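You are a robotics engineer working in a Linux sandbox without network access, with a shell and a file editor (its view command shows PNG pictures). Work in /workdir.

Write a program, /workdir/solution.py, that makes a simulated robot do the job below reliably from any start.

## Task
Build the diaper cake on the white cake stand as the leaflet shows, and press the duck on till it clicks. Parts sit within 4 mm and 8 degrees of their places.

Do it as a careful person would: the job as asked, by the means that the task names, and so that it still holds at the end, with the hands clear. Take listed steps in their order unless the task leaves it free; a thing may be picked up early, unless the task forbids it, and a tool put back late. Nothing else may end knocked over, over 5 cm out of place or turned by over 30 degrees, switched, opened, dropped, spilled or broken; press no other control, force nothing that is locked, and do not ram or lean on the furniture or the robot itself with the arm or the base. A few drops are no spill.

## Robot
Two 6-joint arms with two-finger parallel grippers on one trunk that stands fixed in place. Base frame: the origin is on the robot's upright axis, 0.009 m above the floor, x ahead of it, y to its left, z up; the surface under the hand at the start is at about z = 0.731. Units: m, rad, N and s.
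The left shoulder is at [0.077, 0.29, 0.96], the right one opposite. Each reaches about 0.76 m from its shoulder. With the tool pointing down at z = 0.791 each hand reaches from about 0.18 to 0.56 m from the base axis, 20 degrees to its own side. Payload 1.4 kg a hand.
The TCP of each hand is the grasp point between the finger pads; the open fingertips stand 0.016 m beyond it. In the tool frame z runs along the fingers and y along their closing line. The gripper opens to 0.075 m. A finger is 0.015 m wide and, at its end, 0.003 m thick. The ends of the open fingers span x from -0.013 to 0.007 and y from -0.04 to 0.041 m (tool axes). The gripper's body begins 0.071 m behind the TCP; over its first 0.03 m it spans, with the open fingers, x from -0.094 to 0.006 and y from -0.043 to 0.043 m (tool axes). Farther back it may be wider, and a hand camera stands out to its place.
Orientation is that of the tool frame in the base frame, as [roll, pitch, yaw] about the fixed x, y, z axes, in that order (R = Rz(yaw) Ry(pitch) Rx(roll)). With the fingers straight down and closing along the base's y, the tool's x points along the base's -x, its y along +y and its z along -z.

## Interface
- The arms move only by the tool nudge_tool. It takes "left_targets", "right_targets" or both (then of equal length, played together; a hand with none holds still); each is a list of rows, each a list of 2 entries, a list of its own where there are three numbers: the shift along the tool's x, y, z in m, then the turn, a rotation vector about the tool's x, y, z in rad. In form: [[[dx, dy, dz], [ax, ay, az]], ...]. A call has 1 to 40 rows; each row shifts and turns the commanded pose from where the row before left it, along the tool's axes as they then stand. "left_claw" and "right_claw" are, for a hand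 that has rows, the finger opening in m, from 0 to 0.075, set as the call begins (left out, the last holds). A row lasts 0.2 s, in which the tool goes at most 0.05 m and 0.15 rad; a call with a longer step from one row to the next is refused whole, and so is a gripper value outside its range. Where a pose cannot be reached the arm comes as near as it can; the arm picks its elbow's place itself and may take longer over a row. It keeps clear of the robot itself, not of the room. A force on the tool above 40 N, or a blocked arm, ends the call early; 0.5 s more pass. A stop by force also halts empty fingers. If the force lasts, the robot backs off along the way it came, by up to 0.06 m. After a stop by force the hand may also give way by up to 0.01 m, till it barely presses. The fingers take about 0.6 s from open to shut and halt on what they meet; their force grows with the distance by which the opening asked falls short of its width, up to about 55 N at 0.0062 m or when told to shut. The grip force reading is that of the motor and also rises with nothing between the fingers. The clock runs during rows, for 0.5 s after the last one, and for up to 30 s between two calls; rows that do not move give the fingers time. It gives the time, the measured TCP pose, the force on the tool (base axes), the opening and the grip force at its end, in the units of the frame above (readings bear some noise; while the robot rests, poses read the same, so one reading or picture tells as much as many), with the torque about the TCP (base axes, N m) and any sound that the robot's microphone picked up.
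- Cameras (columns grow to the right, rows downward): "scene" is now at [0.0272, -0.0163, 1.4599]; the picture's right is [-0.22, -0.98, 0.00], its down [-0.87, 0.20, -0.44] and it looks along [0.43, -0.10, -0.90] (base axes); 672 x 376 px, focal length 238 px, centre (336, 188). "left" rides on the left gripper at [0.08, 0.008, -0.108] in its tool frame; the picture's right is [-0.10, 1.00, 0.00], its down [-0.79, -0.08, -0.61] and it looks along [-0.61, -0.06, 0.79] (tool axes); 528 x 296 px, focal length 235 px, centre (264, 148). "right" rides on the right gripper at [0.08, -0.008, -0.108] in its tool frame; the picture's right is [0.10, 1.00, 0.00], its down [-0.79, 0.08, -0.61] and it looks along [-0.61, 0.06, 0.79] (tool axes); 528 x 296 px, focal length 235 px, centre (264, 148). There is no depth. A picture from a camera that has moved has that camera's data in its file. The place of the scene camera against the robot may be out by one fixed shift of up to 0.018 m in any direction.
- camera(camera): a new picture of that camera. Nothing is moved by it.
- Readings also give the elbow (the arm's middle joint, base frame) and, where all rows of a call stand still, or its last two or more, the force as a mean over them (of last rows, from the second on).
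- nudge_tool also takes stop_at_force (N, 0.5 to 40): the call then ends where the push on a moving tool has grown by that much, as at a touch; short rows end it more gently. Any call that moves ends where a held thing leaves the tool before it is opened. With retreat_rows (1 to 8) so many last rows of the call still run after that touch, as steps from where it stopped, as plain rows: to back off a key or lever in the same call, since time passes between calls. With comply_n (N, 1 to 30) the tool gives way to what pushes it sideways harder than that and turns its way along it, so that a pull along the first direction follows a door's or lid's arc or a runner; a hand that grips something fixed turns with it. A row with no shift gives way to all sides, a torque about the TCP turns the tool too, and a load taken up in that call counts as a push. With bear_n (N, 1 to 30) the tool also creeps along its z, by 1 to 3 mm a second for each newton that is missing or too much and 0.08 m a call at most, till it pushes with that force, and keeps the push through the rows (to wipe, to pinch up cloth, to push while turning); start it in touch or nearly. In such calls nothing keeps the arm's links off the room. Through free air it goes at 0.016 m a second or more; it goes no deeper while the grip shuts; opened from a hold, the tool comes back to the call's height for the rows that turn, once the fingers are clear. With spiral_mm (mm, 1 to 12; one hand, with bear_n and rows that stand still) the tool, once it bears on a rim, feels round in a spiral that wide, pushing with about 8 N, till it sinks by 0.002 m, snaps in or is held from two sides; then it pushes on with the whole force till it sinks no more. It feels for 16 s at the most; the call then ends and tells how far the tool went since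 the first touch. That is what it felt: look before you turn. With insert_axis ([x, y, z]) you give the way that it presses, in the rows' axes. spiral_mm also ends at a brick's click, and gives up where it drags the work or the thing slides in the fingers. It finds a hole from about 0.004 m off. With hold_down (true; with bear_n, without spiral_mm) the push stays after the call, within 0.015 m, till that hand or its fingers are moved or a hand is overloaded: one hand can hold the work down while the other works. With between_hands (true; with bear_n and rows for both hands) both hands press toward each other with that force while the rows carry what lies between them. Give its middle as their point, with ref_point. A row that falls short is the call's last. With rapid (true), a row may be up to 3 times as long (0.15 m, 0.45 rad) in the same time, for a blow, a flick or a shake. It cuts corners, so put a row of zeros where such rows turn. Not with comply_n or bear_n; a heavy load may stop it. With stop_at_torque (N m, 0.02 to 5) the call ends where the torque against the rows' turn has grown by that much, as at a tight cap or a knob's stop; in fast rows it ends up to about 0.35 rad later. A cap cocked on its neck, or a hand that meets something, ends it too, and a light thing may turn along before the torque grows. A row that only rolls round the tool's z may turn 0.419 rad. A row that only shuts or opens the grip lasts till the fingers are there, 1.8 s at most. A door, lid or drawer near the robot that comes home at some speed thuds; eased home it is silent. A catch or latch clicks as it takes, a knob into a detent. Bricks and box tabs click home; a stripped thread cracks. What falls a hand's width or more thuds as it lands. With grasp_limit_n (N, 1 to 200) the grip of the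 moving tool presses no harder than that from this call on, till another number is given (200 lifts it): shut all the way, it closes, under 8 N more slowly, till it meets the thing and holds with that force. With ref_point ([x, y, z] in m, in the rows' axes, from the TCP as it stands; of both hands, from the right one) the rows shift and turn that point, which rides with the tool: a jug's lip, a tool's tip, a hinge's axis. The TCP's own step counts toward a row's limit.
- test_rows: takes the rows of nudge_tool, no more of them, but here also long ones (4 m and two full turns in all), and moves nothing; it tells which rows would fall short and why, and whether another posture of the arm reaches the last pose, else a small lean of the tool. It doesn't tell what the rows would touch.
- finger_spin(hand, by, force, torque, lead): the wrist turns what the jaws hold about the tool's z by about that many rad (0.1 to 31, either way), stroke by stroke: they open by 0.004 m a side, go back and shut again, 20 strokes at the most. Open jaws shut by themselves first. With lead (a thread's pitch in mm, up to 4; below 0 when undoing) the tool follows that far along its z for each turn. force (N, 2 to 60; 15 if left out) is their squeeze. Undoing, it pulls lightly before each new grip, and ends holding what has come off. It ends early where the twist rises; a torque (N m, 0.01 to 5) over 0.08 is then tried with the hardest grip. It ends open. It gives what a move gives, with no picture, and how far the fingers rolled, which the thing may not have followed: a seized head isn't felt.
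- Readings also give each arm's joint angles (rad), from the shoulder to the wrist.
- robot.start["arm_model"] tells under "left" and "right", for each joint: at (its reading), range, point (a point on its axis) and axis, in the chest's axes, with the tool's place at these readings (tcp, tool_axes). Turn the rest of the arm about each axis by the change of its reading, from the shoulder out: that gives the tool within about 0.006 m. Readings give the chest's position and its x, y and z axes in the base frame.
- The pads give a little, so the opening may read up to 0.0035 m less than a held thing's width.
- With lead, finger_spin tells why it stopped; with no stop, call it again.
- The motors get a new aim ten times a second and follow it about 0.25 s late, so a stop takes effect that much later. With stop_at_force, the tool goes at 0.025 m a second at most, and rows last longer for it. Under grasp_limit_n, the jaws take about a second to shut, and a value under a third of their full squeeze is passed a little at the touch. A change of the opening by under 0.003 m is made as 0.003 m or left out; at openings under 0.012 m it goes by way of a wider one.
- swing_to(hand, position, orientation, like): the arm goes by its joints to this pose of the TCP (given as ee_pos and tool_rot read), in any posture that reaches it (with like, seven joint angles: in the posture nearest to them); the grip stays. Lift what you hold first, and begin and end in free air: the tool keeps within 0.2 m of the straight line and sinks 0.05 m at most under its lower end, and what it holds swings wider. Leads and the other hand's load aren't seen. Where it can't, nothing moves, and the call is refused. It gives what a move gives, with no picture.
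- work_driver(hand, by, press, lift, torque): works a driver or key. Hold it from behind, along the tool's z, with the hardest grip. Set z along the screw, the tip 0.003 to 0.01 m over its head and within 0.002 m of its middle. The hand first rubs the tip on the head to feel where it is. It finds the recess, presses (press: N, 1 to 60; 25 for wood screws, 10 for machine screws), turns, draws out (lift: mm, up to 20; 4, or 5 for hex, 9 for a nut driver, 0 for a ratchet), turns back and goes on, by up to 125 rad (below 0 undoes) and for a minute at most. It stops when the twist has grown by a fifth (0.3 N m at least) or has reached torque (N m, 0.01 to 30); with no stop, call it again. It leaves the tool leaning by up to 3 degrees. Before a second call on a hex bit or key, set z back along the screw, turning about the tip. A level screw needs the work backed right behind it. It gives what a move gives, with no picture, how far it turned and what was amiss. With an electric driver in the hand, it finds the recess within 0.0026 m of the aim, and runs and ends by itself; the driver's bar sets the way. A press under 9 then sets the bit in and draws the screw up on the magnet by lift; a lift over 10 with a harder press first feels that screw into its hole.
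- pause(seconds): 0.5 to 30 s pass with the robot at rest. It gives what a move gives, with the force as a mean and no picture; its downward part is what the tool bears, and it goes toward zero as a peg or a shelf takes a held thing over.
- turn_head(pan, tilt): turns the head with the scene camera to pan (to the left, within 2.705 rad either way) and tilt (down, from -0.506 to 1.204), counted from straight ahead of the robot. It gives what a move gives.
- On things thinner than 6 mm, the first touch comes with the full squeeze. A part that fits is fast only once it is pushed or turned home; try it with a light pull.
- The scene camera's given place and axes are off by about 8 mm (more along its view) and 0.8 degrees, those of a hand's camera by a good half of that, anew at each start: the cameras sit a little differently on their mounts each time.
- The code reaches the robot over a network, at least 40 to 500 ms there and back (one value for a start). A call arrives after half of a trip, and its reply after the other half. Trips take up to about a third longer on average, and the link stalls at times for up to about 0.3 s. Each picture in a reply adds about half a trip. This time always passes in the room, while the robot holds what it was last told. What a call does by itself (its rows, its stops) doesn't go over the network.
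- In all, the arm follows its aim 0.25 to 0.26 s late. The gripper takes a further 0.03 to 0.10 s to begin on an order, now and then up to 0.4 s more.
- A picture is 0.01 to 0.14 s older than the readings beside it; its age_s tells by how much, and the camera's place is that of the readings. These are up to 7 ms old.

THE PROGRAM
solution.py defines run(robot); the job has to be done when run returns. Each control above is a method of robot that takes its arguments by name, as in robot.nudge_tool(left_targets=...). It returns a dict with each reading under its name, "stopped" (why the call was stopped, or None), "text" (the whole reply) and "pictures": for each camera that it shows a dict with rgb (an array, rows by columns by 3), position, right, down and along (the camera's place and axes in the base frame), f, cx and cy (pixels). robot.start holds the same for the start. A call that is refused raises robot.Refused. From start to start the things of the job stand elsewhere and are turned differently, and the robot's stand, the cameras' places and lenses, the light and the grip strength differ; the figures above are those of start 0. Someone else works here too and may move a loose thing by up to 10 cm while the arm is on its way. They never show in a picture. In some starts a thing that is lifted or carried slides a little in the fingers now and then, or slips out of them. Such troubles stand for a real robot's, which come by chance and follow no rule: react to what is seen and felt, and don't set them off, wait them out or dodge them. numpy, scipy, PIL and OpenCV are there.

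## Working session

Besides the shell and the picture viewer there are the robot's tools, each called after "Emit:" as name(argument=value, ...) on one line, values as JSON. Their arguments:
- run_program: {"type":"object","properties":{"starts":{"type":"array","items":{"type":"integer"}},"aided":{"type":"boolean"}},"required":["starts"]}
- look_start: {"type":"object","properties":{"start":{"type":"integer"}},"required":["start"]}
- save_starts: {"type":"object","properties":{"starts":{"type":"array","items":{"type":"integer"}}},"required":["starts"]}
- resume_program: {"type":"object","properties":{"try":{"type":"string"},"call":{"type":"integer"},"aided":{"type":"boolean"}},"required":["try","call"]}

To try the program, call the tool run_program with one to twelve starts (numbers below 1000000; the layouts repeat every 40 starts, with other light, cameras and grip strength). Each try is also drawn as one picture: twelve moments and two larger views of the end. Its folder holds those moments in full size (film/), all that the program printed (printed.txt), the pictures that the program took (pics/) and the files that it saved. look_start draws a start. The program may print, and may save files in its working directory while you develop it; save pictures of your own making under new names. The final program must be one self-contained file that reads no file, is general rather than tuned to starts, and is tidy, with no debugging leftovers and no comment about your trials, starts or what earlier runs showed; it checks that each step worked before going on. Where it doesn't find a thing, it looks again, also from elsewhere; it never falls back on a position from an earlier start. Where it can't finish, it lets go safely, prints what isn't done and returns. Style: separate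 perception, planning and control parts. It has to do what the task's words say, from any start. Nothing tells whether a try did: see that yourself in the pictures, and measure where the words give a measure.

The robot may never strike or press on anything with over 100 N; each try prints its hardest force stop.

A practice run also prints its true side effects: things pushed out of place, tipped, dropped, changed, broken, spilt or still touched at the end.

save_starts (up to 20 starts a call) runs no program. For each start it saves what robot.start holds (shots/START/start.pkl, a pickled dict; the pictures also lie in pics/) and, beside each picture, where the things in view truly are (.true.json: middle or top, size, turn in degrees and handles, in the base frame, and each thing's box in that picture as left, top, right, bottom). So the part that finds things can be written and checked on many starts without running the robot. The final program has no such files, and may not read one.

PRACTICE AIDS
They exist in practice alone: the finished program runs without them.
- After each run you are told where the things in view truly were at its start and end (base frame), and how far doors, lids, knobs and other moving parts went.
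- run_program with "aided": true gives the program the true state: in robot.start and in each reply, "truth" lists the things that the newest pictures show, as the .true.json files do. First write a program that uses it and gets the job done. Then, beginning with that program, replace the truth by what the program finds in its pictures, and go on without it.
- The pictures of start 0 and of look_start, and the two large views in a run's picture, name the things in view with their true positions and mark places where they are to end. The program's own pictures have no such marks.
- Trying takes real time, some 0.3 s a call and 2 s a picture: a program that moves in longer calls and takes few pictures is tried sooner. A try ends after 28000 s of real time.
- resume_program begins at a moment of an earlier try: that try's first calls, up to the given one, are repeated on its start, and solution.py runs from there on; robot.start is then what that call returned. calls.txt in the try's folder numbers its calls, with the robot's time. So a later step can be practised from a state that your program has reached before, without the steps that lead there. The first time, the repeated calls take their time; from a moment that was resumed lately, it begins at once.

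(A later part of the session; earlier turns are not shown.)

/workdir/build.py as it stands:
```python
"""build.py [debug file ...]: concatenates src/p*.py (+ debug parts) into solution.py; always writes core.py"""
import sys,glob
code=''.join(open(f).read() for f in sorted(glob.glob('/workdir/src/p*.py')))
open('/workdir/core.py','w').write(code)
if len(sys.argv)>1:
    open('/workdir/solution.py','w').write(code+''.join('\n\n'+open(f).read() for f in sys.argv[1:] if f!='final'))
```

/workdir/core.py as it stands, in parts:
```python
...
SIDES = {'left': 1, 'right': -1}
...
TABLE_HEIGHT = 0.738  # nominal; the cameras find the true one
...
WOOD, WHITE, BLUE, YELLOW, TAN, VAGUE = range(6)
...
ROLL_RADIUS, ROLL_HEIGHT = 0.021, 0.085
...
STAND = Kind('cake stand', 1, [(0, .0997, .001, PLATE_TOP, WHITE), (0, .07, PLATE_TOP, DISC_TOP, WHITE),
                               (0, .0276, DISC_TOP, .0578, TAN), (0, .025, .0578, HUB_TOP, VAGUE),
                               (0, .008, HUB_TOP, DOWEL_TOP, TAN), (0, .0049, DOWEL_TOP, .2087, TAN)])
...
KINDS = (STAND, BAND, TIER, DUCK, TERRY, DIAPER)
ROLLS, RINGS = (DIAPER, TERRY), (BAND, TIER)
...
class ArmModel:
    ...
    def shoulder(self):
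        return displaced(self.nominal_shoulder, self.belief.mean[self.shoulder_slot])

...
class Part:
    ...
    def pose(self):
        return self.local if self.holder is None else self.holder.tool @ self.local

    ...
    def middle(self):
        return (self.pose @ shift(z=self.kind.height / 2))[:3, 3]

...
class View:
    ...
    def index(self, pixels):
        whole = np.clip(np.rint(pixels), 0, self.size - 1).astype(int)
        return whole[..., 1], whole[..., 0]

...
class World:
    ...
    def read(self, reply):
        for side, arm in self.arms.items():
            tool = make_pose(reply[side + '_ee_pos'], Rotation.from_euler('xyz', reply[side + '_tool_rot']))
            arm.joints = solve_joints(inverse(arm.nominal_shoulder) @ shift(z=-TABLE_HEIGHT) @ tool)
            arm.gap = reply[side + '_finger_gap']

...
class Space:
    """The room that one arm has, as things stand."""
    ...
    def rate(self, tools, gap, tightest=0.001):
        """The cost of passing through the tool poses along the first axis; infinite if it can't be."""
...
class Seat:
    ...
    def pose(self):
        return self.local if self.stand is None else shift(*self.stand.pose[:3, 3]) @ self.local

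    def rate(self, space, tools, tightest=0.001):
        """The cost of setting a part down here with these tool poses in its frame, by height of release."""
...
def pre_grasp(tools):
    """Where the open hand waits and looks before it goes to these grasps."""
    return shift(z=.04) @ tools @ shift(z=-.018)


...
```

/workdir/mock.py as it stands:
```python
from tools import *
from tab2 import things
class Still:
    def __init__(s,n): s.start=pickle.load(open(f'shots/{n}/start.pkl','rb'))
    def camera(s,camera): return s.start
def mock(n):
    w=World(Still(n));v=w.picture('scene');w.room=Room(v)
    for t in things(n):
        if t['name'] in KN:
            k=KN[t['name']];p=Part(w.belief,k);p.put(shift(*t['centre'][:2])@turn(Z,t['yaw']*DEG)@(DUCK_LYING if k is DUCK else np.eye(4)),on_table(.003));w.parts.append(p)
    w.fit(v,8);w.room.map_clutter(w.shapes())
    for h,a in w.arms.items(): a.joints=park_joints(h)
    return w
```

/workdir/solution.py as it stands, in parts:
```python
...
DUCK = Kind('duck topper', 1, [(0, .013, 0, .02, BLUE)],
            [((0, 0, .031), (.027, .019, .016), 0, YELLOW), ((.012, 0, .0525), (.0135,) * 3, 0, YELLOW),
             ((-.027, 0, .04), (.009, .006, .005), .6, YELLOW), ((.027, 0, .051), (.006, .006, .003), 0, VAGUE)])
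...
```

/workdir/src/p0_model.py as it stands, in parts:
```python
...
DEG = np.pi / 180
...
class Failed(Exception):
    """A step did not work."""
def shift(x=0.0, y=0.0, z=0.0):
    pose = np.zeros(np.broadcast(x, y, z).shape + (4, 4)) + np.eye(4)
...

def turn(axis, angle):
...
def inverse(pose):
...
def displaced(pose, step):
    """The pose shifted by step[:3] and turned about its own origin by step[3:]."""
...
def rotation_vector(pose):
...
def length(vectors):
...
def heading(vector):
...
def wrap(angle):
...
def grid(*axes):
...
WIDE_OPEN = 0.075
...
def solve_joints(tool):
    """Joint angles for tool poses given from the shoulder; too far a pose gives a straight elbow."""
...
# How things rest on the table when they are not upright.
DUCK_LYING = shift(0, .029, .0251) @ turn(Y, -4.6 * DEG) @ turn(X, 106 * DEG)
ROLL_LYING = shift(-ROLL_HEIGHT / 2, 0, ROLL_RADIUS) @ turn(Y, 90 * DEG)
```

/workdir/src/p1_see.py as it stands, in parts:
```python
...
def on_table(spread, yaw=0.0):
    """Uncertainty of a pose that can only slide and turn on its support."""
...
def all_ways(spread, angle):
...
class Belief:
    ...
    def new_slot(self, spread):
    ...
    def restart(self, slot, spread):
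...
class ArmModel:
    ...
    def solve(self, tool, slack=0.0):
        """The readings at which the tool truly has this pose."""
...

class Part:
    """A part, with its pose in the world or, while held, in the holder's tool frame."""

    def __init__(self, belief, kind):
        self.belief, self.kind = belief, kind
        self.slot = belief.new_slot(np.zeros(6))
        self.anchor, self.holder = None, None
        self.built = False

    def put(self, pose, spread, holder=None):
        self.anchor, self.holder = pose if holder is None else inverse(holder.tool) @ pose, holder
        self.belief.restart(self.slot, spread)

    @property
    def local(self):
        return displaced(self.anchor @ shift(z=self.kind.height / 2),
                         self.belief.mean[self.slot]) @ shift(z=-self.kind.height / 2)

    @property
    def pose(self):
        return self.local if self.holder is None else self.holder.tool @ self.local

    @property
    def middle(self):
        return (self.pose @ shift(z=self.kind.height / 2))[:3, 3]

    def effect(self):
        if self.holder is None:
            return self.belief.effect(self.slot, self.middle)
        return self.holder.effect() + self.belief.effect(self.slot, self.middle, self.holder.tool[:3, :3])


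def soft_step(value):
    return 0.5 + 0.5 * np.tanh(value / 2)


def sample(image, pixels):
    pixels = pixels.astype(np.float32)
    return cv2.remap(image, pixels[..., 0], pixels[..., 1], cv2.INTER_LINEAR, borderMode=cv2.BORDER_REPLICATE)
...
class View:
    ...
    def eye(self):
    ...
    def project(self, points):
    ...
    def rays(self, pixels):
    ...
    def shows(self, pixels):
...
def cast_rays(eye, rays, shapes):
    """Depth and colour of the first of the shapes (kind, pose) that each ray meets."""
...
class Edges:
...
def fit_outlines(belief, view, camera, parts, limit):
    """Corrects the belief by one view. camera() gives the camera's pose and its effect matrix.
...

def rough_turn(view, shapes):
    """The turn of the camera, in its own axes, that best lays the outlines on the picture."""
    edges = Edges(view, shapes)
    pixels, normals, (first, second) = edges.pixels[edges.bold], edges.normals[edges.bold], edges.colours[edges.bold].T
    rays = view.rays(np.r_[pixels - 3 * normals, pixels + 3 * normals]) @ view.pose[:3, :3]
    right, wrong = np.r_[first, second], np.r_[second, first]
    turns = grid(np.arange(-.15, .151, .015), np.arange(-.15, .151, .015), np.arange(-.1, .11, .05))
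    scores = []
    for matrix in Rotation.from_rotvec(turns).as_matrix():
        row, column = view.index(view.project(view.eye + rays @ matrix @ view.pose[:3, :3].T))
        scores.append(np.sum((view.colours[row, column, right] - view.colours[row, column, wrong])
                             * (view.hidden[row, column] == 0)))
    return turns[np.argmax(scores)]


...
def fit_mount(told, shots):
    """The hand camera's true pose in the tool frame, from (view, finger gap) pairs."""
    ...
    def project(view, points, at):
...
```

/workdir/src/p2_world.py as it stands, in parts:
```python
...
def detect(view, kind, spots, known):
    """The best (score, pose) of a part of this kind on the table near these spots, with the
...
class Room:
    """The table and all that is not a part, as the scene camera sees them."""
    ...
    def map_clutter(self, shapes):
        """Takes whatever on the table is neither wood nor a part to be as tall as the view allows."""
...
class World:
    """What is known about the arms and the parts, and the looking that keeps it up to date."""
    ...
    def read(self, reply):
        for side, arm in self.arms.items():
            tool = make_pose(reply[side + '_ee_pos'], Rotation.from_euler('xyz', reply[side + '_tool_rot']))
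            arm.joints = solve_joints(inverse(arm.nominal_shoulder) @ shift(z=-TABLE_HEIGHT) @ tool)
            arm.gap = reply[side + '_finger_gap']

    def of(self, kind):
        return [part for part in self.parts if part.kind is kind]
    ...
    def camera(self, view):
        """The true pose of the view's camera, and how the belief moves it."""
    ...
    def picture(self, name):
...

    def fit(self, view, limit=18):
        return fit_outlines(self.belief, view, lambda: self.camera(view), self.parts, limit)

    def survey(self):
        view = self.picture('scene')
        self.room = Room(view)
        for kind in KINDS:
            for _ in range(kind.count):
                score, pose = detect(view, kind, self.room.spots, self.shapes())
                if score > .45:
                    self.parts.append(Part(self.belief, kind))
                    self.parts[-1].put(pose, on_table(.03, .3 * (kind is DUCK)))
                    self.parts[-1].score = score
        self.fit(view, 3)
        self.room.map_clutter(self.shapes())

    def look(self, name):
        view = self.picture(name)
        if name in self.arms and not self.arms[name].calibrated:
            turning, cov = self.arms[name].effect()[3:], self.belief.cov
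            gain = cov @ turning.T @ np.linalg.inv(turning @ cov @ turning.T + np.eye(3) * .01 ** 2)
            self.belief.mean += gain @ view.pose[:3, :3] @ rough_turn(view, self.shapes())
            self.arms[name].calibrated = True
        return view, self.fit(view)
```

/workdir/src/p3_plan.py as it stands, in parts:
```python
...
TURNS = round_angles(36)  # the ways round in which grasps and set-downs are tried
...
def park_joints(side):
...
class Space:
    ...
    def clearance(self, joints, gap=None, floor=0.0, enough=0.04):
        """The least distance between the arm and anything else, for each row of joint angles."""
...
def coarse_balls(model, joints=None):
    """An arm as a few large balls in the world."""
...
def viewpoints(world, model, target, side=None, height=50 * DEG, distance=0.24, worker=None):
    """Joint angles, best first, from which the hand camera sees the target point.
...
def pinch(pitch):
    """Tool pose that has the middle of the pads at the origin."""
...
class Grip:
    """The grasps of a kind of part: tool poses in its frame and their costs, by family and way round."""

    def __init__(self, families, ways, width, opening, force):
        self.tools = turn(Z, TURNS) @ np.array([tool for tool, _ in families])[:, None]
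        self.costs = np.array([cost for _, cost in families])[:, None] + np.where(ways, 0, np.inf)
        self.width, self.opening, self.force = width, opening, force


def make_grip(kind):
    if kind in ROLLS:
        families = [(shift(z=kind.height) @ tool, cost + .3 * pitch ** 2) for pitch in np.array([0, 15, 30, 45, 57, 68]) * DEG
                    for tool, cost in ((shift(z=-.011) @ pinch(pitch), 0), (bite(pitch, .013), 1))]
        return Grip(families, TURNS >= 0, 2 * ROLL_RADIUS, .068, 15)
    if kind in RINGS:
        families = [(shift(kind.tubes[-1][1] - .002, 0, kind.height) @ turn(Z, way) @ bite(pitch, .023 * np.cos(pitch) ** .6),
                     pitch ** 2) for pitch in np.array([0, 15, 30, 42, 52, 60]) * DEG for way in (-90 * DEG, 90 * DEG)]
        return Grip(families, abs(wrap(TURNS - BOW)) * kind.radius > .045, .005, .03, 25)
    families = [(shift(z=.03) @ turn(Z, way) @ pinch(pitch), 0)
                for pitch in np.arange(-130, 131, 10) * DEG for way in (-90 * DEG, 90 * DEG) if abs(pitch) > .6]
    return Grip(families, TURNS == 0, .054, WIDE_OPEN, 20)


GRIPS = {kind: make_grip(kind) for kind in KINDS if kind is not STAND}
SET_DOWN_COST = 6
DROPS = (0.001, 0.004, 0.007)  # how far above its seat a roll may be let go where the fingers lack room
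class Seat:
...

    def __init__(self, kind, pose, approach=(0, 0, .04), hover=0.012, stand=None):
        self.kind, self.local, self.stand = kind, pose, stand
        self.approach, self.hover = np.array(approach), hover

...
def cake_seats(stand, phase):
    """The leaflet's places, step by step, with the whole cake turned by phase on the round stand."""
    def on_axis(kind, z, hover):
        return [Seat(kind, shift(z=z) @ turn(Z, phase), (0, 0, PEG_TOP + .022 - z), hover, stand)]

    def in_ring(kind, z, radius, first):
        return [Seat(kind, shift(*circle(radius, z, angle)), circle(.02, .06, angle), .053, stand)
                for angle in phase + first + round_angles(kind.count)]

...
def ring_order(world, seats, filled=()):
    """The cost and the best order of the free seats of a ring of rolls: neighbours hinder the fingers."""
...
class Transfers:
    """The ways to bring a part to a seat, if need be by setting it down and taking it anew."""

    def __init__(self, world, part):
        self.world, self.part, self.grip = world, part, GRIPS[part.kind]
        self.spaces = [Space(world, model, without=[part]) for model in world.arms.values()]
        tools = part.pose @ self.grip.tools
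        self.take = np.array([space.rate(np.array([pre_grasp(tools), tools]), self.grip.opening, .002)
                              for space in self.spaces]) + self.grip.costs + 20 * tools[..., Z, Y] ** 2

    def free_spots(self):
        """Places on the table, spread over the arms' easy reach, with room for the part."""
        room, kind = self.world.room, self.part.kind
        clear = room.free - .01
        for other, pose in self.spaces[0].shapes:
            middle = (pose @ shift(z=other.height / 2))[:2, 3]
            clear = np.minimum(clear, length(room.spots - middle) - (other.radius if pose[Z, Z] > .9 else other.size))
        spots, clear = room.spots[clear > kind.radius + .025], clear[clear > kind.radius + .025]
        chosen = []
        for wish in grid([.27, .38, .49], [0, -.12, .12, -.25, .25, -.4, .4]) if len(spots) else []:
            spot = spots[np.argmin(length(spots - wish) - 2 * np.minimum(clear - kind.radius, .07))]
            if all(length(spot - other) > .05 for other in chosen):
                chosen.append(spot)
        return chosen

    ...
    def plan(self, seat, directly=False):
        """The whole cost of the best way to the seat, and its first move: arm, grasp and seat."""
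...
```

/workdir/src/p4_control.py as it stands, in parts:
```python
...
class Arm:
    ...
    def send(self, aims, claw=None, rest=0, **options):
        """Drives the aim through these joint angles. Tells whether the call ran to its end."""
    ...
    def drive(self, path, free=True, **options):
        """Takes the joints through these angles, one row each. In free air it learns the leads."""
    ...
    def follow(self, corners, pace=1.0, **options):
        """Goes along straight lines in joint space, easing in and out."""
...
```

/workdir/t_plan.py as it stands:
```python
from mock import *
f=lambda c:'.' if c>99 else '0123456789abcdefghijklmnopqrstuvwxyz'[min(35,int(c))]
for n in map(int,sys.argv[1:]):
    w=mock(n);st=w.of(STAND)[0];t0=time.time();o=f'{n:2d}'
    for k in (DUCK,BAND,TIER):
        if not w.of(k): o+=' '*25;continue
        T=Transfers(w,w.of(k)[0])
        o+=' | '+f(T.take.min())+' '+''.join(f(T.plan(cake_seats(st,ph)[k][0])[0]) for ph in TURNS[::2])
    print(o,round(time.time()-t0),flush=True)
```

```bash
cd /workdir && python - <<'E'
s=open('/workdir/src/p3_plan.py').read()
s=s.replace("(shift(z=.03) @ turn(Z, way) @ pinch(pitch), 0)","(shift(z=.03) @ turn(Z, way) @ pinch(pitch) @ shift(z=-.003), 0)")
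s=s.replace("        chosen = []\n","        chosen = [] if self.part.built else [self.part.middle[:2]]\n")
open('/workdir/src/p3_plan.py','w').write(s)
E
python build.py
export OMP_NUM_THREADS=1; (python t_plan.py $(seq 0 19) > v/p1.txt 2>&1 &) ; timeout 560 python t_plan.py $(seq 20 39) > v/p2.txt 2>&1; sleep 6; cat v/p1.txt v/p2.txt
```

```text
 0 | 1 ffeddddddd.......g | 0 001272110000000000 | 0 001277771100000000 6
 1 | 3 .................. | 0 177777221110011117 | 0 001777898887721000 4
 2 | 1 ..d222222d........ | 0 12888affb998543122 | 0 001277210000000000 3
 3 | . .................. | 0 000000000127777111 | 0 001177773100000000 4
 4 | . .................. | 0 711000000113788877 | 0 000000117777773310 3
 5 | 2 eeeeeeeeee........ | 0 000011777731100000 | 0 888731100000112777 4
 6 | 2 zz22222223.......z | 0 778887773111111121 | 0 773110000000000011 4
 7 | 2 eeeedddddd........ | 0 177777110000000037 | 0 888821100001128888 4
 8 | 2 edddddddde........ | 0 111288888882111111 | 0 177777210000000001 4
 9 | 1 ..ddddddde........ | 0 28gff9f98881111112 | 0 000000115777311000 4
10 | 3 .................. | 0 8bfgfa998211111113 | 0 114788873110000000 3
11 | 3 .................. | 0 9999bbffa881112449 | 0 000117788887721000 3
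12 | 1 ddd322222d.......e | 0 777722100000001112 | 0 000011221100000000 5
13 | 1 oofddddddd.......o | 0 110410001011777777 | 0 177711000000000001 4
14 | 1 eedd2222223....... | 0 127773720000000000 | 1 128888988882111111 4
15 | . .................. | 0 277777710001111132 | 0 112111000000000000 3
16 | . .................. | 0 898888817117117778 | 0 2211111188aghjigb9 2
17 | 2 feeeeeeeeee....... | 0 99aaabbbaa98333223 | 0 000000001127777111 4
18 | . .................. | 0 777772100000000017 | 0 821111111111288888 3
19 | 2 eeeddddee......... | 0 777788772100000012 | 0 888822111111111188 4
20 | 2 edddddd3dd........ | 0 788877710000111112 | 0 777721100000000113 4
21 | . .................. | 0 111127788888777111 | 1 211111122999bcbbbb 3
22 | . .................. | 0 000112788888721111 | 0 877211124227888888 3
23 | 1 ...2222223........ | 0 777777210011000017 | 0 000117721100000000 4
24 | 2 ....eeeeee........ | 0 777774110000000027 | 3 eccccccc3333cccdei 4
25 | 2 ....222222........ | 0 122777110000000001 | 1 aaabfgihh888882223 3
26 | 1 edd4333333........ | 0 012777110000000000 | 0 000000117788872210 5
27 | 2 ...eeeeeee........ | 0 877211131010117778 | 0 a9882111111112888a 3
28 | 2 rqqeeeeeef........ | 0 177888771111111111 | 0 111148899888882111 4
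29 | 1 ..f324433d........ | 0 777777110110011172 | 0 001777110000000000 4
30 | . .................. | 0 899988842110001177 | 0 000000001147210000 3
31 | 2 fff2222222........ | 0 778777411121100127 | 0 001177777771000000 4
32 | 2 ddd32222223......e | 0 177721000000000011 | 0 000000011777711000 5
33 | 1 pppd222223.......p | 0 037777320000000000 | 0 000000011777710000 5
34                          | 0 000000011477777110 | 0 772100000000000117 2
35 | . .................. | 0 777773110001000001 | 0 122111000000000001 3
36 | 1 ii32222225.......s | 0 000000011188873210 | 0 100000000001177872 3
37 | 1 ...3322233........ | 0 889988721101111134 | 0 a8111111124adinpkg 3
38 | 2 ...3222222e....... | 0 752100000000017777 | 0 711000000000011777 4
39 | 2 ...2222222........ | 0 148888771100010011 | 0 777721000000001127 4
```

```bash
cd /workdir && python - <<'E'
s=open('/workdir/src/p3_plan.py').read()
old=s[s.index("    families = [(shift(z=.03) @"):s.index("GRIPS = {")]
s=s.replace(old,'''    chest_to_tail = [(shift(z=.03) @ turn(Z, way) @ pinch(pitch) @ shift(z=-.003), 0)
                     for pitch in np.arange(-160, 161, 10) * DEG for way in (-90 * DEG, 90 * DEG) if abs(pitch) > .8]
    head_to_socket = [(inverse(DUCK_LYING) @ shift(.008, -.001, .013) @ turn(Z, way) @ pinch(pitch) @ shift(z=-.003), 2)
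                      for pitch in np.array([0, 20, 35, 42, 48]) * DEG for way in np.array([-5, 10, 25, 175, 190, 205]) * DEG]
    return Grip(chest_to_tail + head_to_socket, TURNS == 0, .066, WIDE_OPEN, 20)


''')
open('/workdir/src/p3_plan.py','w').write(s)
s=open('/workdir/src/p0_model.py').read()
s=s.replace("shift(0, .029, .0251)","shift(0, .029, .026)")
open('/workdir/src/p0_model.py','w').write(s)
E
python build.py
export OMP_NUM_THREADS=1; python t_plan.py 1 3 4 10 11 15 16 18 21 22 30 35 | cut -c1-26
```

```text
 1 | 2 gffeddddde........ 
 3 | . .................. 
 4 | . .................. 
10 | 2 rheddddde......... 
11 | 2 oooeddddde........ 
15 | 3 .................. 
16 | . .................. 
18 | . .................. 
21 | . .................. 
22 | . .................. 
30 | . .................. 
35 | . .................. 
```

```bash
cd /workdir && cat > t_duck.py <<'E'
from mock import *
for n in map(int,sys.argv[1:]):
    w=mock(n);d=w.of(DUCK)[0];flat=d.pose@inverse(DUCK_LYING);a=w.arms['right']
    rel=wrap(heading(flat[:3,3]-a.shoulder[:3,3])-heading(flat[:3,0]))/DEG
    o=f'{n:2d} d={length((flat[:3,3]-a.shoulder[:3,3])[:2]):.3f} rel={rel:5.0f} '
    for without in (w.parts,[d]):
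        S=Space(w,a,without=without)
        P=np.arange(0,61,4)*DEG
        tools=flat@shift(z=.016)@turn(Z,TURNS)@(pinch(P)@shift(z=-.003))[:,None]
        r=S.rate(np.array([pre_grasp(tools),tools]),.075,.002)
        o+=' '+''.join('.' if c.min()>99 else str(int(P[np.isfinite(c)].min()/DEG/10)) for c in r.T)+f' {(P[np.isfinite(r).any(1)].max(initial=0)/DEG):.0f}'
    print(o)
E
python t_duck.py 3 4 15 16 18 21 22 30 35
```

```text
 3 d=0.515 rel=  -75  00000............0000000000000000000 52 22000...............0000022210000012 52
 4 d=0.614 rel=  144  .........433332233344............... 52 .........43....233344............... 52
15 d=0.555 rel= -133  ................222211111122224..... 52 ................22221111112222...... 52
16 d=0.645 rel=   -0  33444...........................4443 52 .................................... 0
18 d=0.529 rel=  164  ........22222222222222333..00....... 52 ..........2222222....4433........... 52
21 d=0.736 rel= -165  .................................... 0 .................................... 0
22 d=0.660 rel= -163  ................44444444............ 52 ..................4....4............ 52
30 d=0.613 rel=  126  .......443332233334................. 52 ........433322333................... 52
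35 d=0.609 rel=  153  ..........433322223334.............. 52 ..........433322223334.............. 52
```

```bash
cd /workdir && sed -i 's/shift(.008, -.001, .013)/shift(.008, -.001, .016)/; s/chest_to_tail = \[(shift(z=.03) @/chest_to_tail = [(shift(0, .001, .03) @/' src/p3_plan.py && python build.py && sed -i 's/T=Transfers(w,w.of(k)\[0\])/P=w.parts;w.parts=[p for p in P if k is not DUCK or p.kind in (DUCK,STAND)];T=Transfers(w,w.of(k)[0]);w.parts=P/' t_plan.py && export OMP_NUM_THREADS=1; python t_plan.py 1 3 4 10 11 15 16 18 21 22 30 35 | cut -c1-26
```

```text
 1 | 1 aaa1111111........ 
 3 | 1 bbbbbbbbbc.......c 
 4 | 4 .ggfffffg......... 
10 | 1 ccbbbbbbc......... 
11 | 1 cbbbbbbbbc........ 
15 | 2 ddddddddde.......e 
16 | 4 .hihgggggg........ 
18 | 1 cbb2111112.......d 
21 | . .................. 
22 | 4 hggggggggg........ 
30 | 3 hg4gggggg6........ 
35 | 4 ggggfffffg........ 
```

```bash
cd /workdir && python - <<'E'
s=open('src/p1_see.py').read()
old=s[s.index("class Part:"):s.index("def soft_step")]
s=s.replace(old,'''class Part:
    """A part, with its pose in the world or, while held, in the holder's tool frame."""

    def __init__(self, belief, kind):
        self.belief, self.kind = belief, kind
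        self.slot = belief.new_slot(np.zeros(6))
        self.anchor = self.pivot = self.holder = None
        self.built = False  # whether it sits in the cake
        self.oriented = kind not in RINGS  # a ring's yaw is known only once its bow is seen

    def put(self, pose, spread, holder=None):
        self.anchor, self.holder = pose if holder is None else inverse(holder.tool) @ pose, holder
        self.pivot = shift(*pose[:3] @ [0, 0, self.kind.height / 2, 1]) if holder is None else np.eye(4)
        self.belief.restart(self.slot, spread)

    def loosen(self, spread):
        self.belief.loosen([self.slot], spread)

    @property
    def local(self):
        return displaced(self.pivot, self.belief.mean[self.slot]) @ inverse(self.pivot) @ self.anchor

    @property
    def pose(self):
        return self.local if self.holder is None else self.holder.tool @ self.local

    @property
    def middle(self):
        return self.pose[:3] @ [0, 0, self.kind.height / 2, 1]

    def effect(self):
        if self.holder is None:
            return self.belief.effect(self.slot, self.middle)
        tool = self.holder.tool
        return self.holder.effect() + self.belief.effect(self.slot, tool[:3, 3], tool[:3, :3])


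''')
s=s.replace('''def rough_turn(view''','''def presence(view, shape, shapes):
    """How much of the shape is in sight, how much of that has its colours, and how much is bare wood."""
    kind, pose = shape
    middle = pose[:3] @ [0, 0, kind.height / 2, 1]
    if view.depth(middle) < .05:
        return 0.0, 0.0, 0.0
    steps = np.linspace(-1.3, 1.3, 31) * kind.size * view.focal / view.depth(middle)
    pixels = view.project(middle) + grid(steps, steps)
    depth, colours = cast_rays(view.eye, view.rays(pixels), [shape])
    coloured = np.isin(colours, (WHITE, BLUE, YELLOW))
    in_sight = coloured & view.shows(pixels) & (depth <= cast_rays(view.eye, view.rays(pixels), shapes)[0])
    if not in_sight.any():
        return 0.0, 0.0, 0.0
    row, column = view.index(pixels[in_sight])
    return (in_sight.sum() / coloured.sum(), view.colours[row, column, colours[in_sight]].mean(),
            view.colours[row, column, WOOD].mean())


def rough_turn(view''')
open('src/p1_see.py','w').write(s)

s=open('src/p2_world.py').read()
old=s[s.index("    def fit(self, view, limit=18):"):]
s=s.replace(old,'''    def fit(self, view, limit=18):
        return fit_outlines(self.belief, view, lambda: self.camera(view), self.parts, limit)

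    def gone(self, view):
        """The parts in whose place the view shows bare table."""
        shapes = self.shapes()
        signs = [presence(view, shape, shapes) for shape in shapes]
        return [part for part, (in_sight, _, bare) in zip(self.parts, signs)
                if in_sight > .25 and bare > .38 and part.holder is None]

    def missing(self):
        return [kind for kind in KINDS for _ in range(kind.count - len(self.of(kind)))]

    def search(self, view):
        """Forgets the parts that are gone from their places, and looks for all that are missing."""
        gone = self.gone(view)
        self.parts = [part for part in self.parts if part not in gone]
        for kind in self.missing():
            score, pose = detect(view, kind, self.room.spots, self.shapes())
            if score > .55:
                self.parts.append(Part(self.belief, kind))
                self.parts[-1].put(pose, on_table(.03, .3 * (pose[Z, Z] < .9)))
        if self.parts:
            self.fit(view, 3)

    def survey(self):
        """Takes stock of the table with the scene camera. The arms should be out of its way."""
        view = self.picture('scene')
        self.room = Room(view)
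        self.search(view)
        self.room.map_clutter(self.shapes())

    def look(self, name, limit=18):
        """Corrects the belief by a new picture, and tells how well each part's outline was met."""
        view = self.picture(name)
        if name in self.arms and not self.arms[name].calibrated:
            turning, cov = self.arms[name].effect()[3:], self.belief.cov
            gain = cov @ turning.T @ np.linalg.inv(turning @ cov @ turning.T + np.eye(3) * .01 ** 2)
            self.belief.mean += gain @ view.pose[:3, :3] @ rough_turn(view, self.shapes())
            self.arms[name].calibrated = True
        view.support = self.fit(view, limit)
        return view
''')
s=s.replace('''            arm.joints = solve_joints(inverse(arm.nominal_shoulder) @ shift(z=-TABLE_HEIGHT) @ tool)
            arm.gap = reply[side + '_finger_gap']
''','''            joints = solve_joints(inverse(arm.nominal_shoulder) @ shift(z=-TABLE_HEIGHT) @ tool)
            self.belief.loosen([arm.offset_slot], .0008 * np.sqrt(abs(joints - arm.joints)))
            arm.joints, arm.gap = joints, reply[side + '_finger_gap']
''')
open('src/p2_world.py','w').write(s)
E
cat >> src/p4_control.py <<'E'

    def check(self, done):
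        if not done:
            raise Failed(f"the {self.side} arm was stopped: {self.reply['stopped'] or 'out of reach'}")

    def travel(self, goal, **options):
        """Goes to these joint angles, clear of everything. Tells whether there was a way."""
        path = Space(self.world, self.model, with_other_arm=True, with_load=True).path(goal)
        if path is not None:
            loaded = any(part.holder is self.model for part in self.world.parts)
            self.check(self.follow(path, .7 if loaded else 1, **options))
        return path is not None

    def park(self):
        goal = park_joints(self.side)
        if abs(goal - self.model.joints).max() > .1 and not self.travel(goal):
            raise Failed(f'the {self.side} arm finds no way back')

    def glide(self, tool, step=0.007, **options):
        """Moves the tool along a straight line to this pose."""
        start = self.model.tool
        move = np.r_[tool[:3, 3] - start[:3, 3], rotation_vector(tool @ inverse(start))]
        count = int(max(length(move[:3]), .12 * length(move[3:])) / step) + 1
        tools = np.array([displaced(start, share * move) for share in np.linspace(0, 1, count + 1)[1:]])
        self.check(self.drive(self.model.solve(tools, self.way_between(start, tool)), **options))

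    def way_between(self, start, end):
        change = self.model.solve(end) - self.model.solve(start)
        return np.where(abs(change) > .003, np.sign(change), self.way)

    def miss(self, tool, point=(0, 0, 0)):
        """How far a point that rides with the tool is from where this tool pose would have it."""
        return ((self.model.tool - tool) @ np.r_[point, 1])[:3]

    def settle(self, tool, tolerance, point=(0, 0, 0), upright_weight=0.5, tries=8):
        """Runs up to the pose, each joint the way it turns for going down, till the tool is there."""
        way = self.way_between(tool, shift(z=-.03) @ tool)
        joints = self.model.solve(tool, way)
        for attempt in range(tries):
            near = length(self.miss(tool, point) * [1, 1, upright_weight]) < tolerance * (1 + .1 * attempt)
            if near and (self.way == way)[1:4].all():
                break
            self.check(self.drive([joints - back * way * self.PLAY for back in (1, 1, .6, .25, 0)]))

    def grip(self, opening, force=200):
        self.check(self.send([], claw=opening, rest=1, grasp_limit_n=force))
E
cat > src/p5_job.py <<'E'


# ======================================================================================
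# The job
# ======================================================================================

class Builder:
    def __init__(self, robot):
        self.world = World(robot)
        self.arms = {side: Arm(self.world, side) for side in SIDES}
        self.seats = None

    def other(self, arm):
        return next(other for other in self.arms.values() if other is not arm)

    # ---- Getting to know the scene ----

    def calibrate(self):
        world = self.world
        for side, arm in self.arms.items():
            arm.follow([[arm.model.joints[0], .1, 1.6, 1.3, 0, 0]], claw=0, rest=3)
            shots = [(world.picture(side), arm.model.gap)]
            arm.send([], claw=WIDE_OPEN, rest=4)
            arm.model.mount = fit_mount(arm.model.mount, shots + [(world.picture(side), arm.model.gap)])
            arm.follow([park_joints(side)])
        world.survey()
        for side, arm in self.arms.items():
            swing, sign = heading(world.of(STAND)[0].middle - arm.model.shoulder[:3, 3]), SIDES[side]
            for joints in ([swing + sign * .25, .1, 1.55, 1.45, 0, 0], [swing + sign * .7, .3, 1.4, 1.45, 0, sign * 1.1]):
                arm.follow([joints], rest=1)
                world.look(side)
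            arm.follow([park_joints(side)])

    def view_from(self, arm, target, **wishes):
        """Brings the arm's camera to look at the target. Tells whether that could be done."""
        return any(arm.travel(joints, claw=WIDE_OPEN, rest=1)
                   for joints in itertools.islice(viewpoints(self.world, arm.model, target, **wishes), 4))

    def choose_seats(self):
        """Turns the plan of the cake so that the duck and the rolls are easiest to set."""
        world, stand = self.world, self.world.of(STAND)[0]
        duck = Transfers(world, world.of(DUCK)[0], [part for part in world.parts if part is not stand])
        plans = [cake_seats(stand, phase) for phase in TURNS]
        costs = np.array([duck.plan(seats[DUCK][0])[0] for seats in plans])
        best = min(np.argsort(costs)[:6], key=lambda i: 3 * costs[i] + sum(ring_order(world, plans[i][kind])[0] for kind in ROLLS))
        self.seats = plans[best]

    # ---- Moving one part ----

    def pick(self, arm, part, grasp):
        world, grip = self.world, GRIPS[part.kind]
        self.other(arm).park()
        if not arm.travel(arm.model.solve(pre_grasp(part.pose @ grasp)), claw=WIDE_OPEN, rest=1):
            raise Failed(f'there is no way to the {part.kind.name}')
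        part.loosen(on_table(.004, .1 * (part.pose[Z, Z] < .9)))
        for name in ('scene', arm.side):
            if world.gone(world.look(name)):
                raise Failed('something has been moved')
        tool = part.pose @ grasp
        arm.glide(shift(z=.028) @ tool, claw=grip.opening)
        arm.settle(shift(z=.028) @ tool, .2 * (grip.opening - grip.width))
        arm.glide(tool, free=False)
        if arm.miss(tool)[Z] > .007:
            raise Failed(f'the fingers did not get round the {part.kind.name}')
        arm.settle(tool, .0015, upright_weight=1)
        arm.grip(0, grip.force)
        if not grip.held[0] < arm.model.gap < grip.held[1]:
            raise Failed(f'the {part.kind.name} is not between the fingers')
        local = inverse(arm.model.tool) @ part.pose
        part.put(arm.model.tool @ shift(y=-(local @ grasp)[Y, 3]) @ local, IN_HAND, arm.model)
        part.built = False
        arm.glide(shift(z=.03) @ arm.model.tool, free=False)

    def place(self, arm, part, seat):
        world, helper = self.world, self.other(arm)
        world.look(arm.side)
        spins = turn(Z, TURNS if part.kind in ROLLS else np.zeros(1))
        costs = seat.rate(Space(world, arm.model), spins @ inverse(part.local), -.002)
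        if not np.isfinite(costs).any():
            raise Failed(f'the {part.kind.name} cannot be set down as it is held')
        drop, spin = np.unravel_index(costs.argmin(), costs.shape)
        drop, spin = DROPS[drop], spins[spin]

        def tool_at(*offset):
            return shift(*offset) @ seat.pose @ spin @ inverse(part.local)

        if not arm.travel(arm.model.solve(tool_at(*seat.approach)), rest=1):
            raise Failed(f'there is no way to the place of the {part.kind.name}')
        cameras = [arm.side]
        if seat.stand:
            worker = np.vstack([coarse_balls(arm.model, arm.model.solve(tool_at(*offset))) for offset in (seat.approach, (0, 0, 0))])
            target = seat.pose[:3, 3] + [0, 0, min(seat.hover, .05) + .02]
            cameras.append(helper.side if self.view_from(helper, target, height=40 * DEG, worker=worker) else 'scene')
            world.belief.loosen([seat.stand.slot] + [other.slot for other in world.parts if other.built], on_table(.002))
        part.loosen(IN_HAND)
        for name in cameras:
            world.look(name)
        for attempt in range(5):
            arm.glide(tool_at(0, 0, seat.hover), .012, rest=1)
            if seat.stand:
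                part.loosen(IN_HAND / 4)
                for name in cameras:
                    world.look(name)
            arm.settle(tool_at(0, 0, seat.hover), seat.precision, part.local[:3, 3])
            for height in np.linspace(seat.hover, drop, int((seat.hover - drop) / .028) + 2)[1:]:
                arm.glide(tool_at(0, 0, height), .005, free=False)
                if arm.miss(tool_at(0, 0, height))[Z] > .005:
                    break
            else:
                break
        else:
            raise Failed(f'the {part.kind.name} does not go down')
        self.release(arm, part, seat, cameras)

    def release(self, arm, part, seat, cameras):
        world, grip = self.world, GRIPS[part.kind]
        space = Space(world, arm.model)
        way_up = arm.model.solve(shift(z=np.array([0, .015, .03])) @ arm.model.tool)
        spare = np.arange(.003, .0121, .001)
        room = [space.clearance(way_up, grip.width + 2 * each).min() for each in spare]
        opening = grip.width + 2 * spare[np.argmax(np.minimum(spare, 2 * np.array(room) + .002))]
        part.put(part.pose, all_ways(.003, .03))
        arm.grip(opening)
        arm.glide(pre_grasp(arm.model.tool), rest=1)
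        for name in cameras:
            world.look(name)
        off = inverse(seat.pose) @ part.pose
        if abs(off[Z, 3]) > .0035 or off[Z, Z] < np.cos(5 * DEG):
            raise Failed(f'the {part.kind.name} does not sit right')
        yaw = heading((part.pose @ inverse(seat.pose))[:3, X])
        level = turn(Z, yaw) @ seat.pose
        level[:3, 3] = np.r_[(part.middle - level[:3, Z] * part.kind.height / 2)[:2], seat.pose[Z, 3]]
        part.put(level, on_table(.001, .05 * (part.kind is DUCK)))
        part.built = seat.stand is not None

    def bring(self, parts, seat):
        """Brings one of these parts to the seat."""
        for _ in range(5):
            options = [Transfers(self.world, part) for part in parts]
            plans = [(option.plan(seat, directly=len(parts) > 1), option.part) for option in options]
            if not np.isfinite([plan[0] for plan, _ in plans]).any():
                plans = [(option.plan(seat), option.part) for option in options]
            (cost, side, grasp, target), part = min(plans, key=lambda entry: entry[0][0])
            if not np.isfinite(cost):
                raise Failed(f'no hand can bring the {seat.kind.name} to its place')
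            self.pick(self.arms[side], part, grasp)
            self.place(self.arms[side], part, target)
            if target is seat:
                return part
            parts = [part]

    def build(self):
        world = self.world
        self.calibrate()
        self.find_bows()
        self.choose_seats()
        for kind, seats in self.seats.items():
            for i in ring_order(world, seats)[1] if kind in ROLLS else [0]:
                self.bring([part for part in world.of(kind) if not part.built], seats[i])
        for arm in self.arms.values():
            arm.park()


IN_HAND = np.array([.002, .001, .002, .03, .06, .03])
E
python - <<'E'
s=open('/workdir/src/p3_plan.py').read()
s=s.replace("def __init__(self, families, ways, width, opening, force):","def __init__(self, families, ways, width, opening, force, held):")
s=s.replace("        self.width, self.opening, self.force = width, opening, force\n","        self.width, self.opening, self.force = width, opening, force\n        self.held = held  # the least and the most that the opening reads with the part held\n")
s=s.replace("2 * ROLL_RADIUS, .068, 15)","2 * ROLL_RADIUS, .068, 15, (.025, .047))").replace(".005, .03, 25)",".005, .03, 25, (-.001, .014))").replace("WIDE_OPEN, 20)","WIDE_OPEN, 20, (.03, .072))")
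s=s.replace("hover=0.012, stand=None):\n        self.kind, self.local, self.stand = kind, pose, stand\n        self.approach, self.hover = np.array(approach), hover","hover=0.012, stand=None, precision=0.004):\n        self.kind, self.local, self.stand = kind, pose, stand\n        self.approach, self.hover, self.precision = np.array(approach), hover, precision")
s=s.replace("PEG_TOP + .022 - z), hover, stand)]","PEG_TOP + .022 - z), hover, stand, .0006)]").replace(".053, stand)",".053, stand, .001)")
s=s.replace("def __init__(self, world, part):\n        self.world, self.part, self.grip","def __init__(self, world, part, without=()):\n        self.world, self.part, self.grip").replace("without=[part]) for model","without=[part, *without]) for model")
open('/workdir/src/p3_plan.py','w').write(s)
E
cat > dbg.py <<'E'
import pickle, time, traceback
np.set_printoptions(precision=1, suppress=True, linewidth=200)
REC = None
def say(*a):
    with open('trace.txt', 'a') as f: print(len(REC.log), *a, file=f)
class Recorder:
    def __init__(self, robot):
        global REC; REC = self
        self.r = robot; self.start = robot.start; self.Refused = robot.Refused; self.log = []; self.looks = []; self.truth = robot.start.get('truth') or []; self.t0 = time.time()
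    def __getattr__(self, name):
        def call(**kw):
            out = getattr(self.r, name)(**kw)
            self.log.append((name, kw, {k: v for k, v in out.items() if k != 'pictures'}))
            if name == 'camera': self.truth = out.get('truth') or []
            else:
                odd = {k: v for k, v in out.items() if v and not k.startswith(('left_', 'right_', 'chest', 'head')) and k not in ('time', 'text', 'truth', 'pictures')}
                if odd: say('   !!', odd)
            return out
        return call
    def save(self):
        pickle.dump((self.log, self.looks), open('log.pkl', 'wb'))
def versus(w, p):
    """estimate minus truth, both counted from the stand (mm)"""
    T = [t for t in REC.truth if t['name'] == p.kind.name]; S = [t for t in REC.truth if t['name'] == 'cake stand']
    if S: REC.stand = S[0]
    if not T or not w.of(STAND) or 'stand' not in vars(REC): return ''
    mine = p.middle - w.of(STAND)[0].pose[:3, 3]
    d = [mine - (np.array(t['centre']) - REC.stand['centre'] + [0, 0, .105]) for t in T]; i = int(np.argmin(length(np.array(d))))
    return f"est-true {d[i] * 1e3} true yaw {T[i]['yaw']} tilt {T[i]['tilt']}"
def state(w, p):
    P = p.pose
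    return f"{p.kind.name[:6]} at {(p.middle - w.of(STAND)[0].pose[:3, 3]) * 1e3} yaw {heading(P[:3, 0]) / DEG:.0f} tilt {np.arccos(min(1, P[2, 2])) / DEG:.1f} {versus(w, p)}"
def hook(cls, name, before=None, after=None):
    f = getattr(cls, name)
    def g(self, *a, **k):
        if before: before(self, *a, **k)
        out = f(self, *a, **k)
        if after: after(self, out, *a, **k)
        return out
    setattr(cls, name, g)
FOCUS = [None]
def _fit(w, sup, view, *a, **k):
    REC.looks.append((len(REC.log), view.name, view.pose, np.packbits(view.hidden > 0), [(p.kind.name, p.pose) for p in w.parts], REC.truth))
    p = FOCUS[0]; n = sum(a for a, b in sup.values())
    say('  look', view.name, f'all {n} {sum(a * b for a, b in sup.values()) / max(n, 1):.2f}', f'part {sup[p][0]} {sup[p][1]:.2f} ' + state(w, p) if p in sup else '')
hook(World, 'fit', after=_fit)
hook(World, 'gone', after=lambda w, out, v: out and say('  GONE', [(p.kind.name, p.middle.round(2).tolist(), np.round(presence(v, (p.kind, p.pose), w.shapes()), 2).tolist()) for p in out]))
def _pick(b, arm, part, grasp, *a, **k):
    FOCUS[0] = part; t = part.pose @ grasp
    say('PICK', arm.side, part.kind.name, (part.middle * 1e3).round(), f'pitch {np.arccos(-t[2, 2]) / DEG:.0f} q {arm.model.solve(t)} t={time.time() - REC.t0:.0f} cpu={time.process_time():.0f}')
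hook(Builder, 'pick', before=_pick)
hook(Builder, 'place', before=lambda b, arm, part, seat, *a, **k: say('PLACE', 'cake' if seat.stand else 'table', seat.local[:3, 3] * 1e3, f'yaw {heading(seat.local[:3, 0]) / DEG:.0f}'))
hook(Arm, 'glide', after=lambda a, o, tool, *x, **k: say('  glide miss', a.miss(tool) * 1e3, f'z {tool[2, 3] * 1e3:.0f} F', a.reply[a.side + '_contact_force']))
hook(Arm, 'settle', after=lambda a, o, tool, tol, point=(0, 0, 0), *x, **k: say('  settle miss', a.miss(tool, point) * 1e3))
hook(Arm, 'grip', after=lambda a, o, *x, **k: say('  grip', x, a.model.gap, a.reply[a.side + '_grip_force']))
E
cat > e4.py <<'E'
def true_bows(self):
    self.world.look('scene')
    for k in RINGS:
        p = self.world.of(k)[0]; t = [t for t in REC.truth if t['name'] == k.name][0]
        p.anchor = p.anchor @ turn(Z, t['yaw'] * DEG - heading(p.pose[:3, 0])); p.oriented = True
Builder.find_bows = true_bows
def run(robot):
    robot = Recorder(robot)
    try: Builder(robot).build()
    except Exception: print(traceback.format_exc()[-400:])
    robot.save()
E
python build.py dbg.py e4.py && python -c "import solution"
```

```text
(no output)
```

Emit:
run_program(starts=[33,32], aided=true)

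```text
start 33: the program ran to its end; ended at 230 s after 103 calls; force stops 0; side effects: cake diaper4 is still touched; cake stand is still touched; picture: runs/013_start33/film.png
truly, at the start (base frame, m): cake stand middle [0.434, -0.039, 0.837], turned -94.0 degrees; ribbon band middle [0.513, 0.178, 0.755], turned -73.0 degrees; cake tier middle [0.614, -0.202, 0.754], turned 0.0 degrees; diaper roll middle [0.337, 0.405, 0.775], turned -146.0 degrees; diaper roll middle [0.367, 0.114, 0.775], turned -160.0 degrees; diaper roll middle [0.273, -0.175, 0.775], turned -24.0 degrees; diaper roll middle [0.268, -0.007, 0.775], turned -114.0 degrees; diaper roll middle [0.3, 0.208, 0.775], turned -179.0 degrees; diaper roll middle [0.334, 0.302, 0.775], turned 12.0 degrees; diaper roll middle [0.428, 0.344, 0.775], turned 5.0 degrees; terry roll middle [0.249, -0.344, 0.775], turned 172.0 degrees; terry roll middle [0.292, -0.27, 0.775], turned 180.0 degrees; terry roll middle [0.577, -0.379, 0.775], turned 171.0 degrees; terry roll middle [0.447, -0.225, 0.775], turned 37.0 degrees; duck topper middle [0.372, -0.478, 0.749], turned 62.0 degrees
truly, at the end (base frame, m): cake stand middle [0.434, -0.039, 0.837], turned -94.0 degrees; ribbon band middle [0.437, -0.038, 0.771], turned 107.0 degrees; cake tier middle [0.614, -0.202, 0.754], turned 0.0 degrees; diaper roll middle [0.337, 0.405, 0.775], turned -146.0 degrees; diaper roll middle [0.367, 0.114, 0.775], turned -160.0 degrees; diaper roll middle [0.273, -0.175, 0.775], turned -24.0 degrees; diaper roll middle [0.268, -0.007, 0.775], turned -114.0 degrees; diaper roll middle [0.486, -0.041, 0.809], turned -148.0 degrees; diaper roll middle [0.334, 0.302, 0.775], turned 12.0 degrees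; diaper roll middle [0.428, 0.344, 0.775], turned 5.0 degrees; terry roll middle [0.249, -0.344, 0.775], turned 172.0 degrees; terry roll middle [0.292, -0.27, 0.775], turned 180.0 degrees; terry roll middle [0.577, -0.379, 0.775], turned 171.0 degrees; terry roll middle [0.447, -0.225, 0.775], turned 37.0 degrees; duck topper middle [0.372, -0.478, 0.749], turned 62.0 degrees; diaper cake leaflet middle [0.782, 0.229, 0.865], turned -88.0 degrees
^^^^^^^^^^^^^^^^^^^^^^^^^^^^^^^^^^^^^^^^^^^^^^^
  File "solution.py", line 1495, in bring
    self.place(self.arms[side], part, target)
    ~~~~~~~~~~^^^^^^^^^^^^^^^^^^^^^^^^^^^^^^^
  File "solution.py", line 1551, in g
    out = f(self, *a, **k)
  File "solution.py", line 1460, in place
    raise Failed(f'the {part.kind.name} does not go down')
<run_path>.Failed: the diaper roll does not go down

start 32: the program ran to its end; ended at 450 s after 236 calls; force stops 0; side effects: none; picture: runs/013_start32/film.png
truly, at the start (base frame, m): cake stand middle [0.434, -0.011, 0.841], turned -96.0 degrees; ribbon band middle [0.516, 0.244, 0.759], turned -98.0 degrees; cake tier middle [0.611, -0.184, 0.758], turned 5.0 degrees; diaper roll middle [0.283, -0.051, 0.778], turned -95.0 degrees; diaper roll middle [0.327, 0.17, 0.778], turned 27.0 degrees; diaper roll middle [0.278, 0.413, 0.778], turned -80.0 degrees; diaper roll middle [0.351, 0.359, 0.778], turned -75.0 degrees; diaper roll middle [0.339, 0.527, 0.778], turned -99.0 degrees; diaper roll middle [0.461, 0.397, 0.778], turned -124.0 degrees; terry roll middle [0.404, -0.187, 0.778], turned -144.0 degrees; terry roll middle [0.618, -0.032, 0.778], turned -39.0 degrees; terry roll middle [0.257, -0.16, 0.778], turned -120.0 degrees; terry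 roll middle [0.341, -0.305, 0.778], turned 71.0 degrees; duck topper middle [0.426, -0.368, 0.752], turned 150.0 degrees
truly, at the end (base frame, m): cake stand middle [0.435, -0.01, 0.841], turned -96.0 degrees; ribbon band middle [0.436, -0.008, 0.775], turned 148.0 degrees; cake tier middle [0.573, -0.22, 0.758], turned 6.0 degrees; diaper roll middle [0.484, -0.023, 0.799], turned -123.0 degrees; diaper roll middle [0.452, -0.056, 0.799], turned 41.0 degrees; diaper roll middle [0.387, -0.013, 0.799], turned 133.0 degrees; diaper roll middle [0.399, 0.027, 0.799], turned -113.0 degrees; diaper roll middle [0.477, 0.019, 0.799], turned 54.0 degrees; diaper roll middle [0.411, -0.052, 0.799], turned -127.0 degrees; diaper roll middle [0.438, 0.04, 0.799], turned 155.0 degrees; terry roll middle [0.404, -0.187, 0.778], turned -144.0 degrees; terry roll middle [0.618, -0.032, 0.778], turned -39.0 degrees; terry roll middle [0.257, -0.16, 0.778], turned -120.0 degrees; terry roll middle [0.341, -0.305, 0.778], turned 71.0 degrees; duck topper middle [0.426, -0.368, 0.752], turned 150.0 degrees; wide purple spool middle [0.377, 0.676, 0.77], turned -4.0 degrees
 ~~~~~~~~~~^^^^^^^^^^^^^^^^^^^^^^^^^^^^^^^^^^^^^^^^^^^^^^^^^^^^^^^^^^^^^^^
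  File "solution.py", line 1494, in bring
    self.pick(self.arms[side], part, grasp)
    ~~~~~~~~~^^^^^^^^^^^^^^^^^^^^^^^^^^^^^^
  File "solution.py", line 1551, in g
    out = f(self, *a, **k)
  File "solution.py", line 1406, in pick
    raise Failed('something has been moved')
<run_path>.Failed: something has been moved
```

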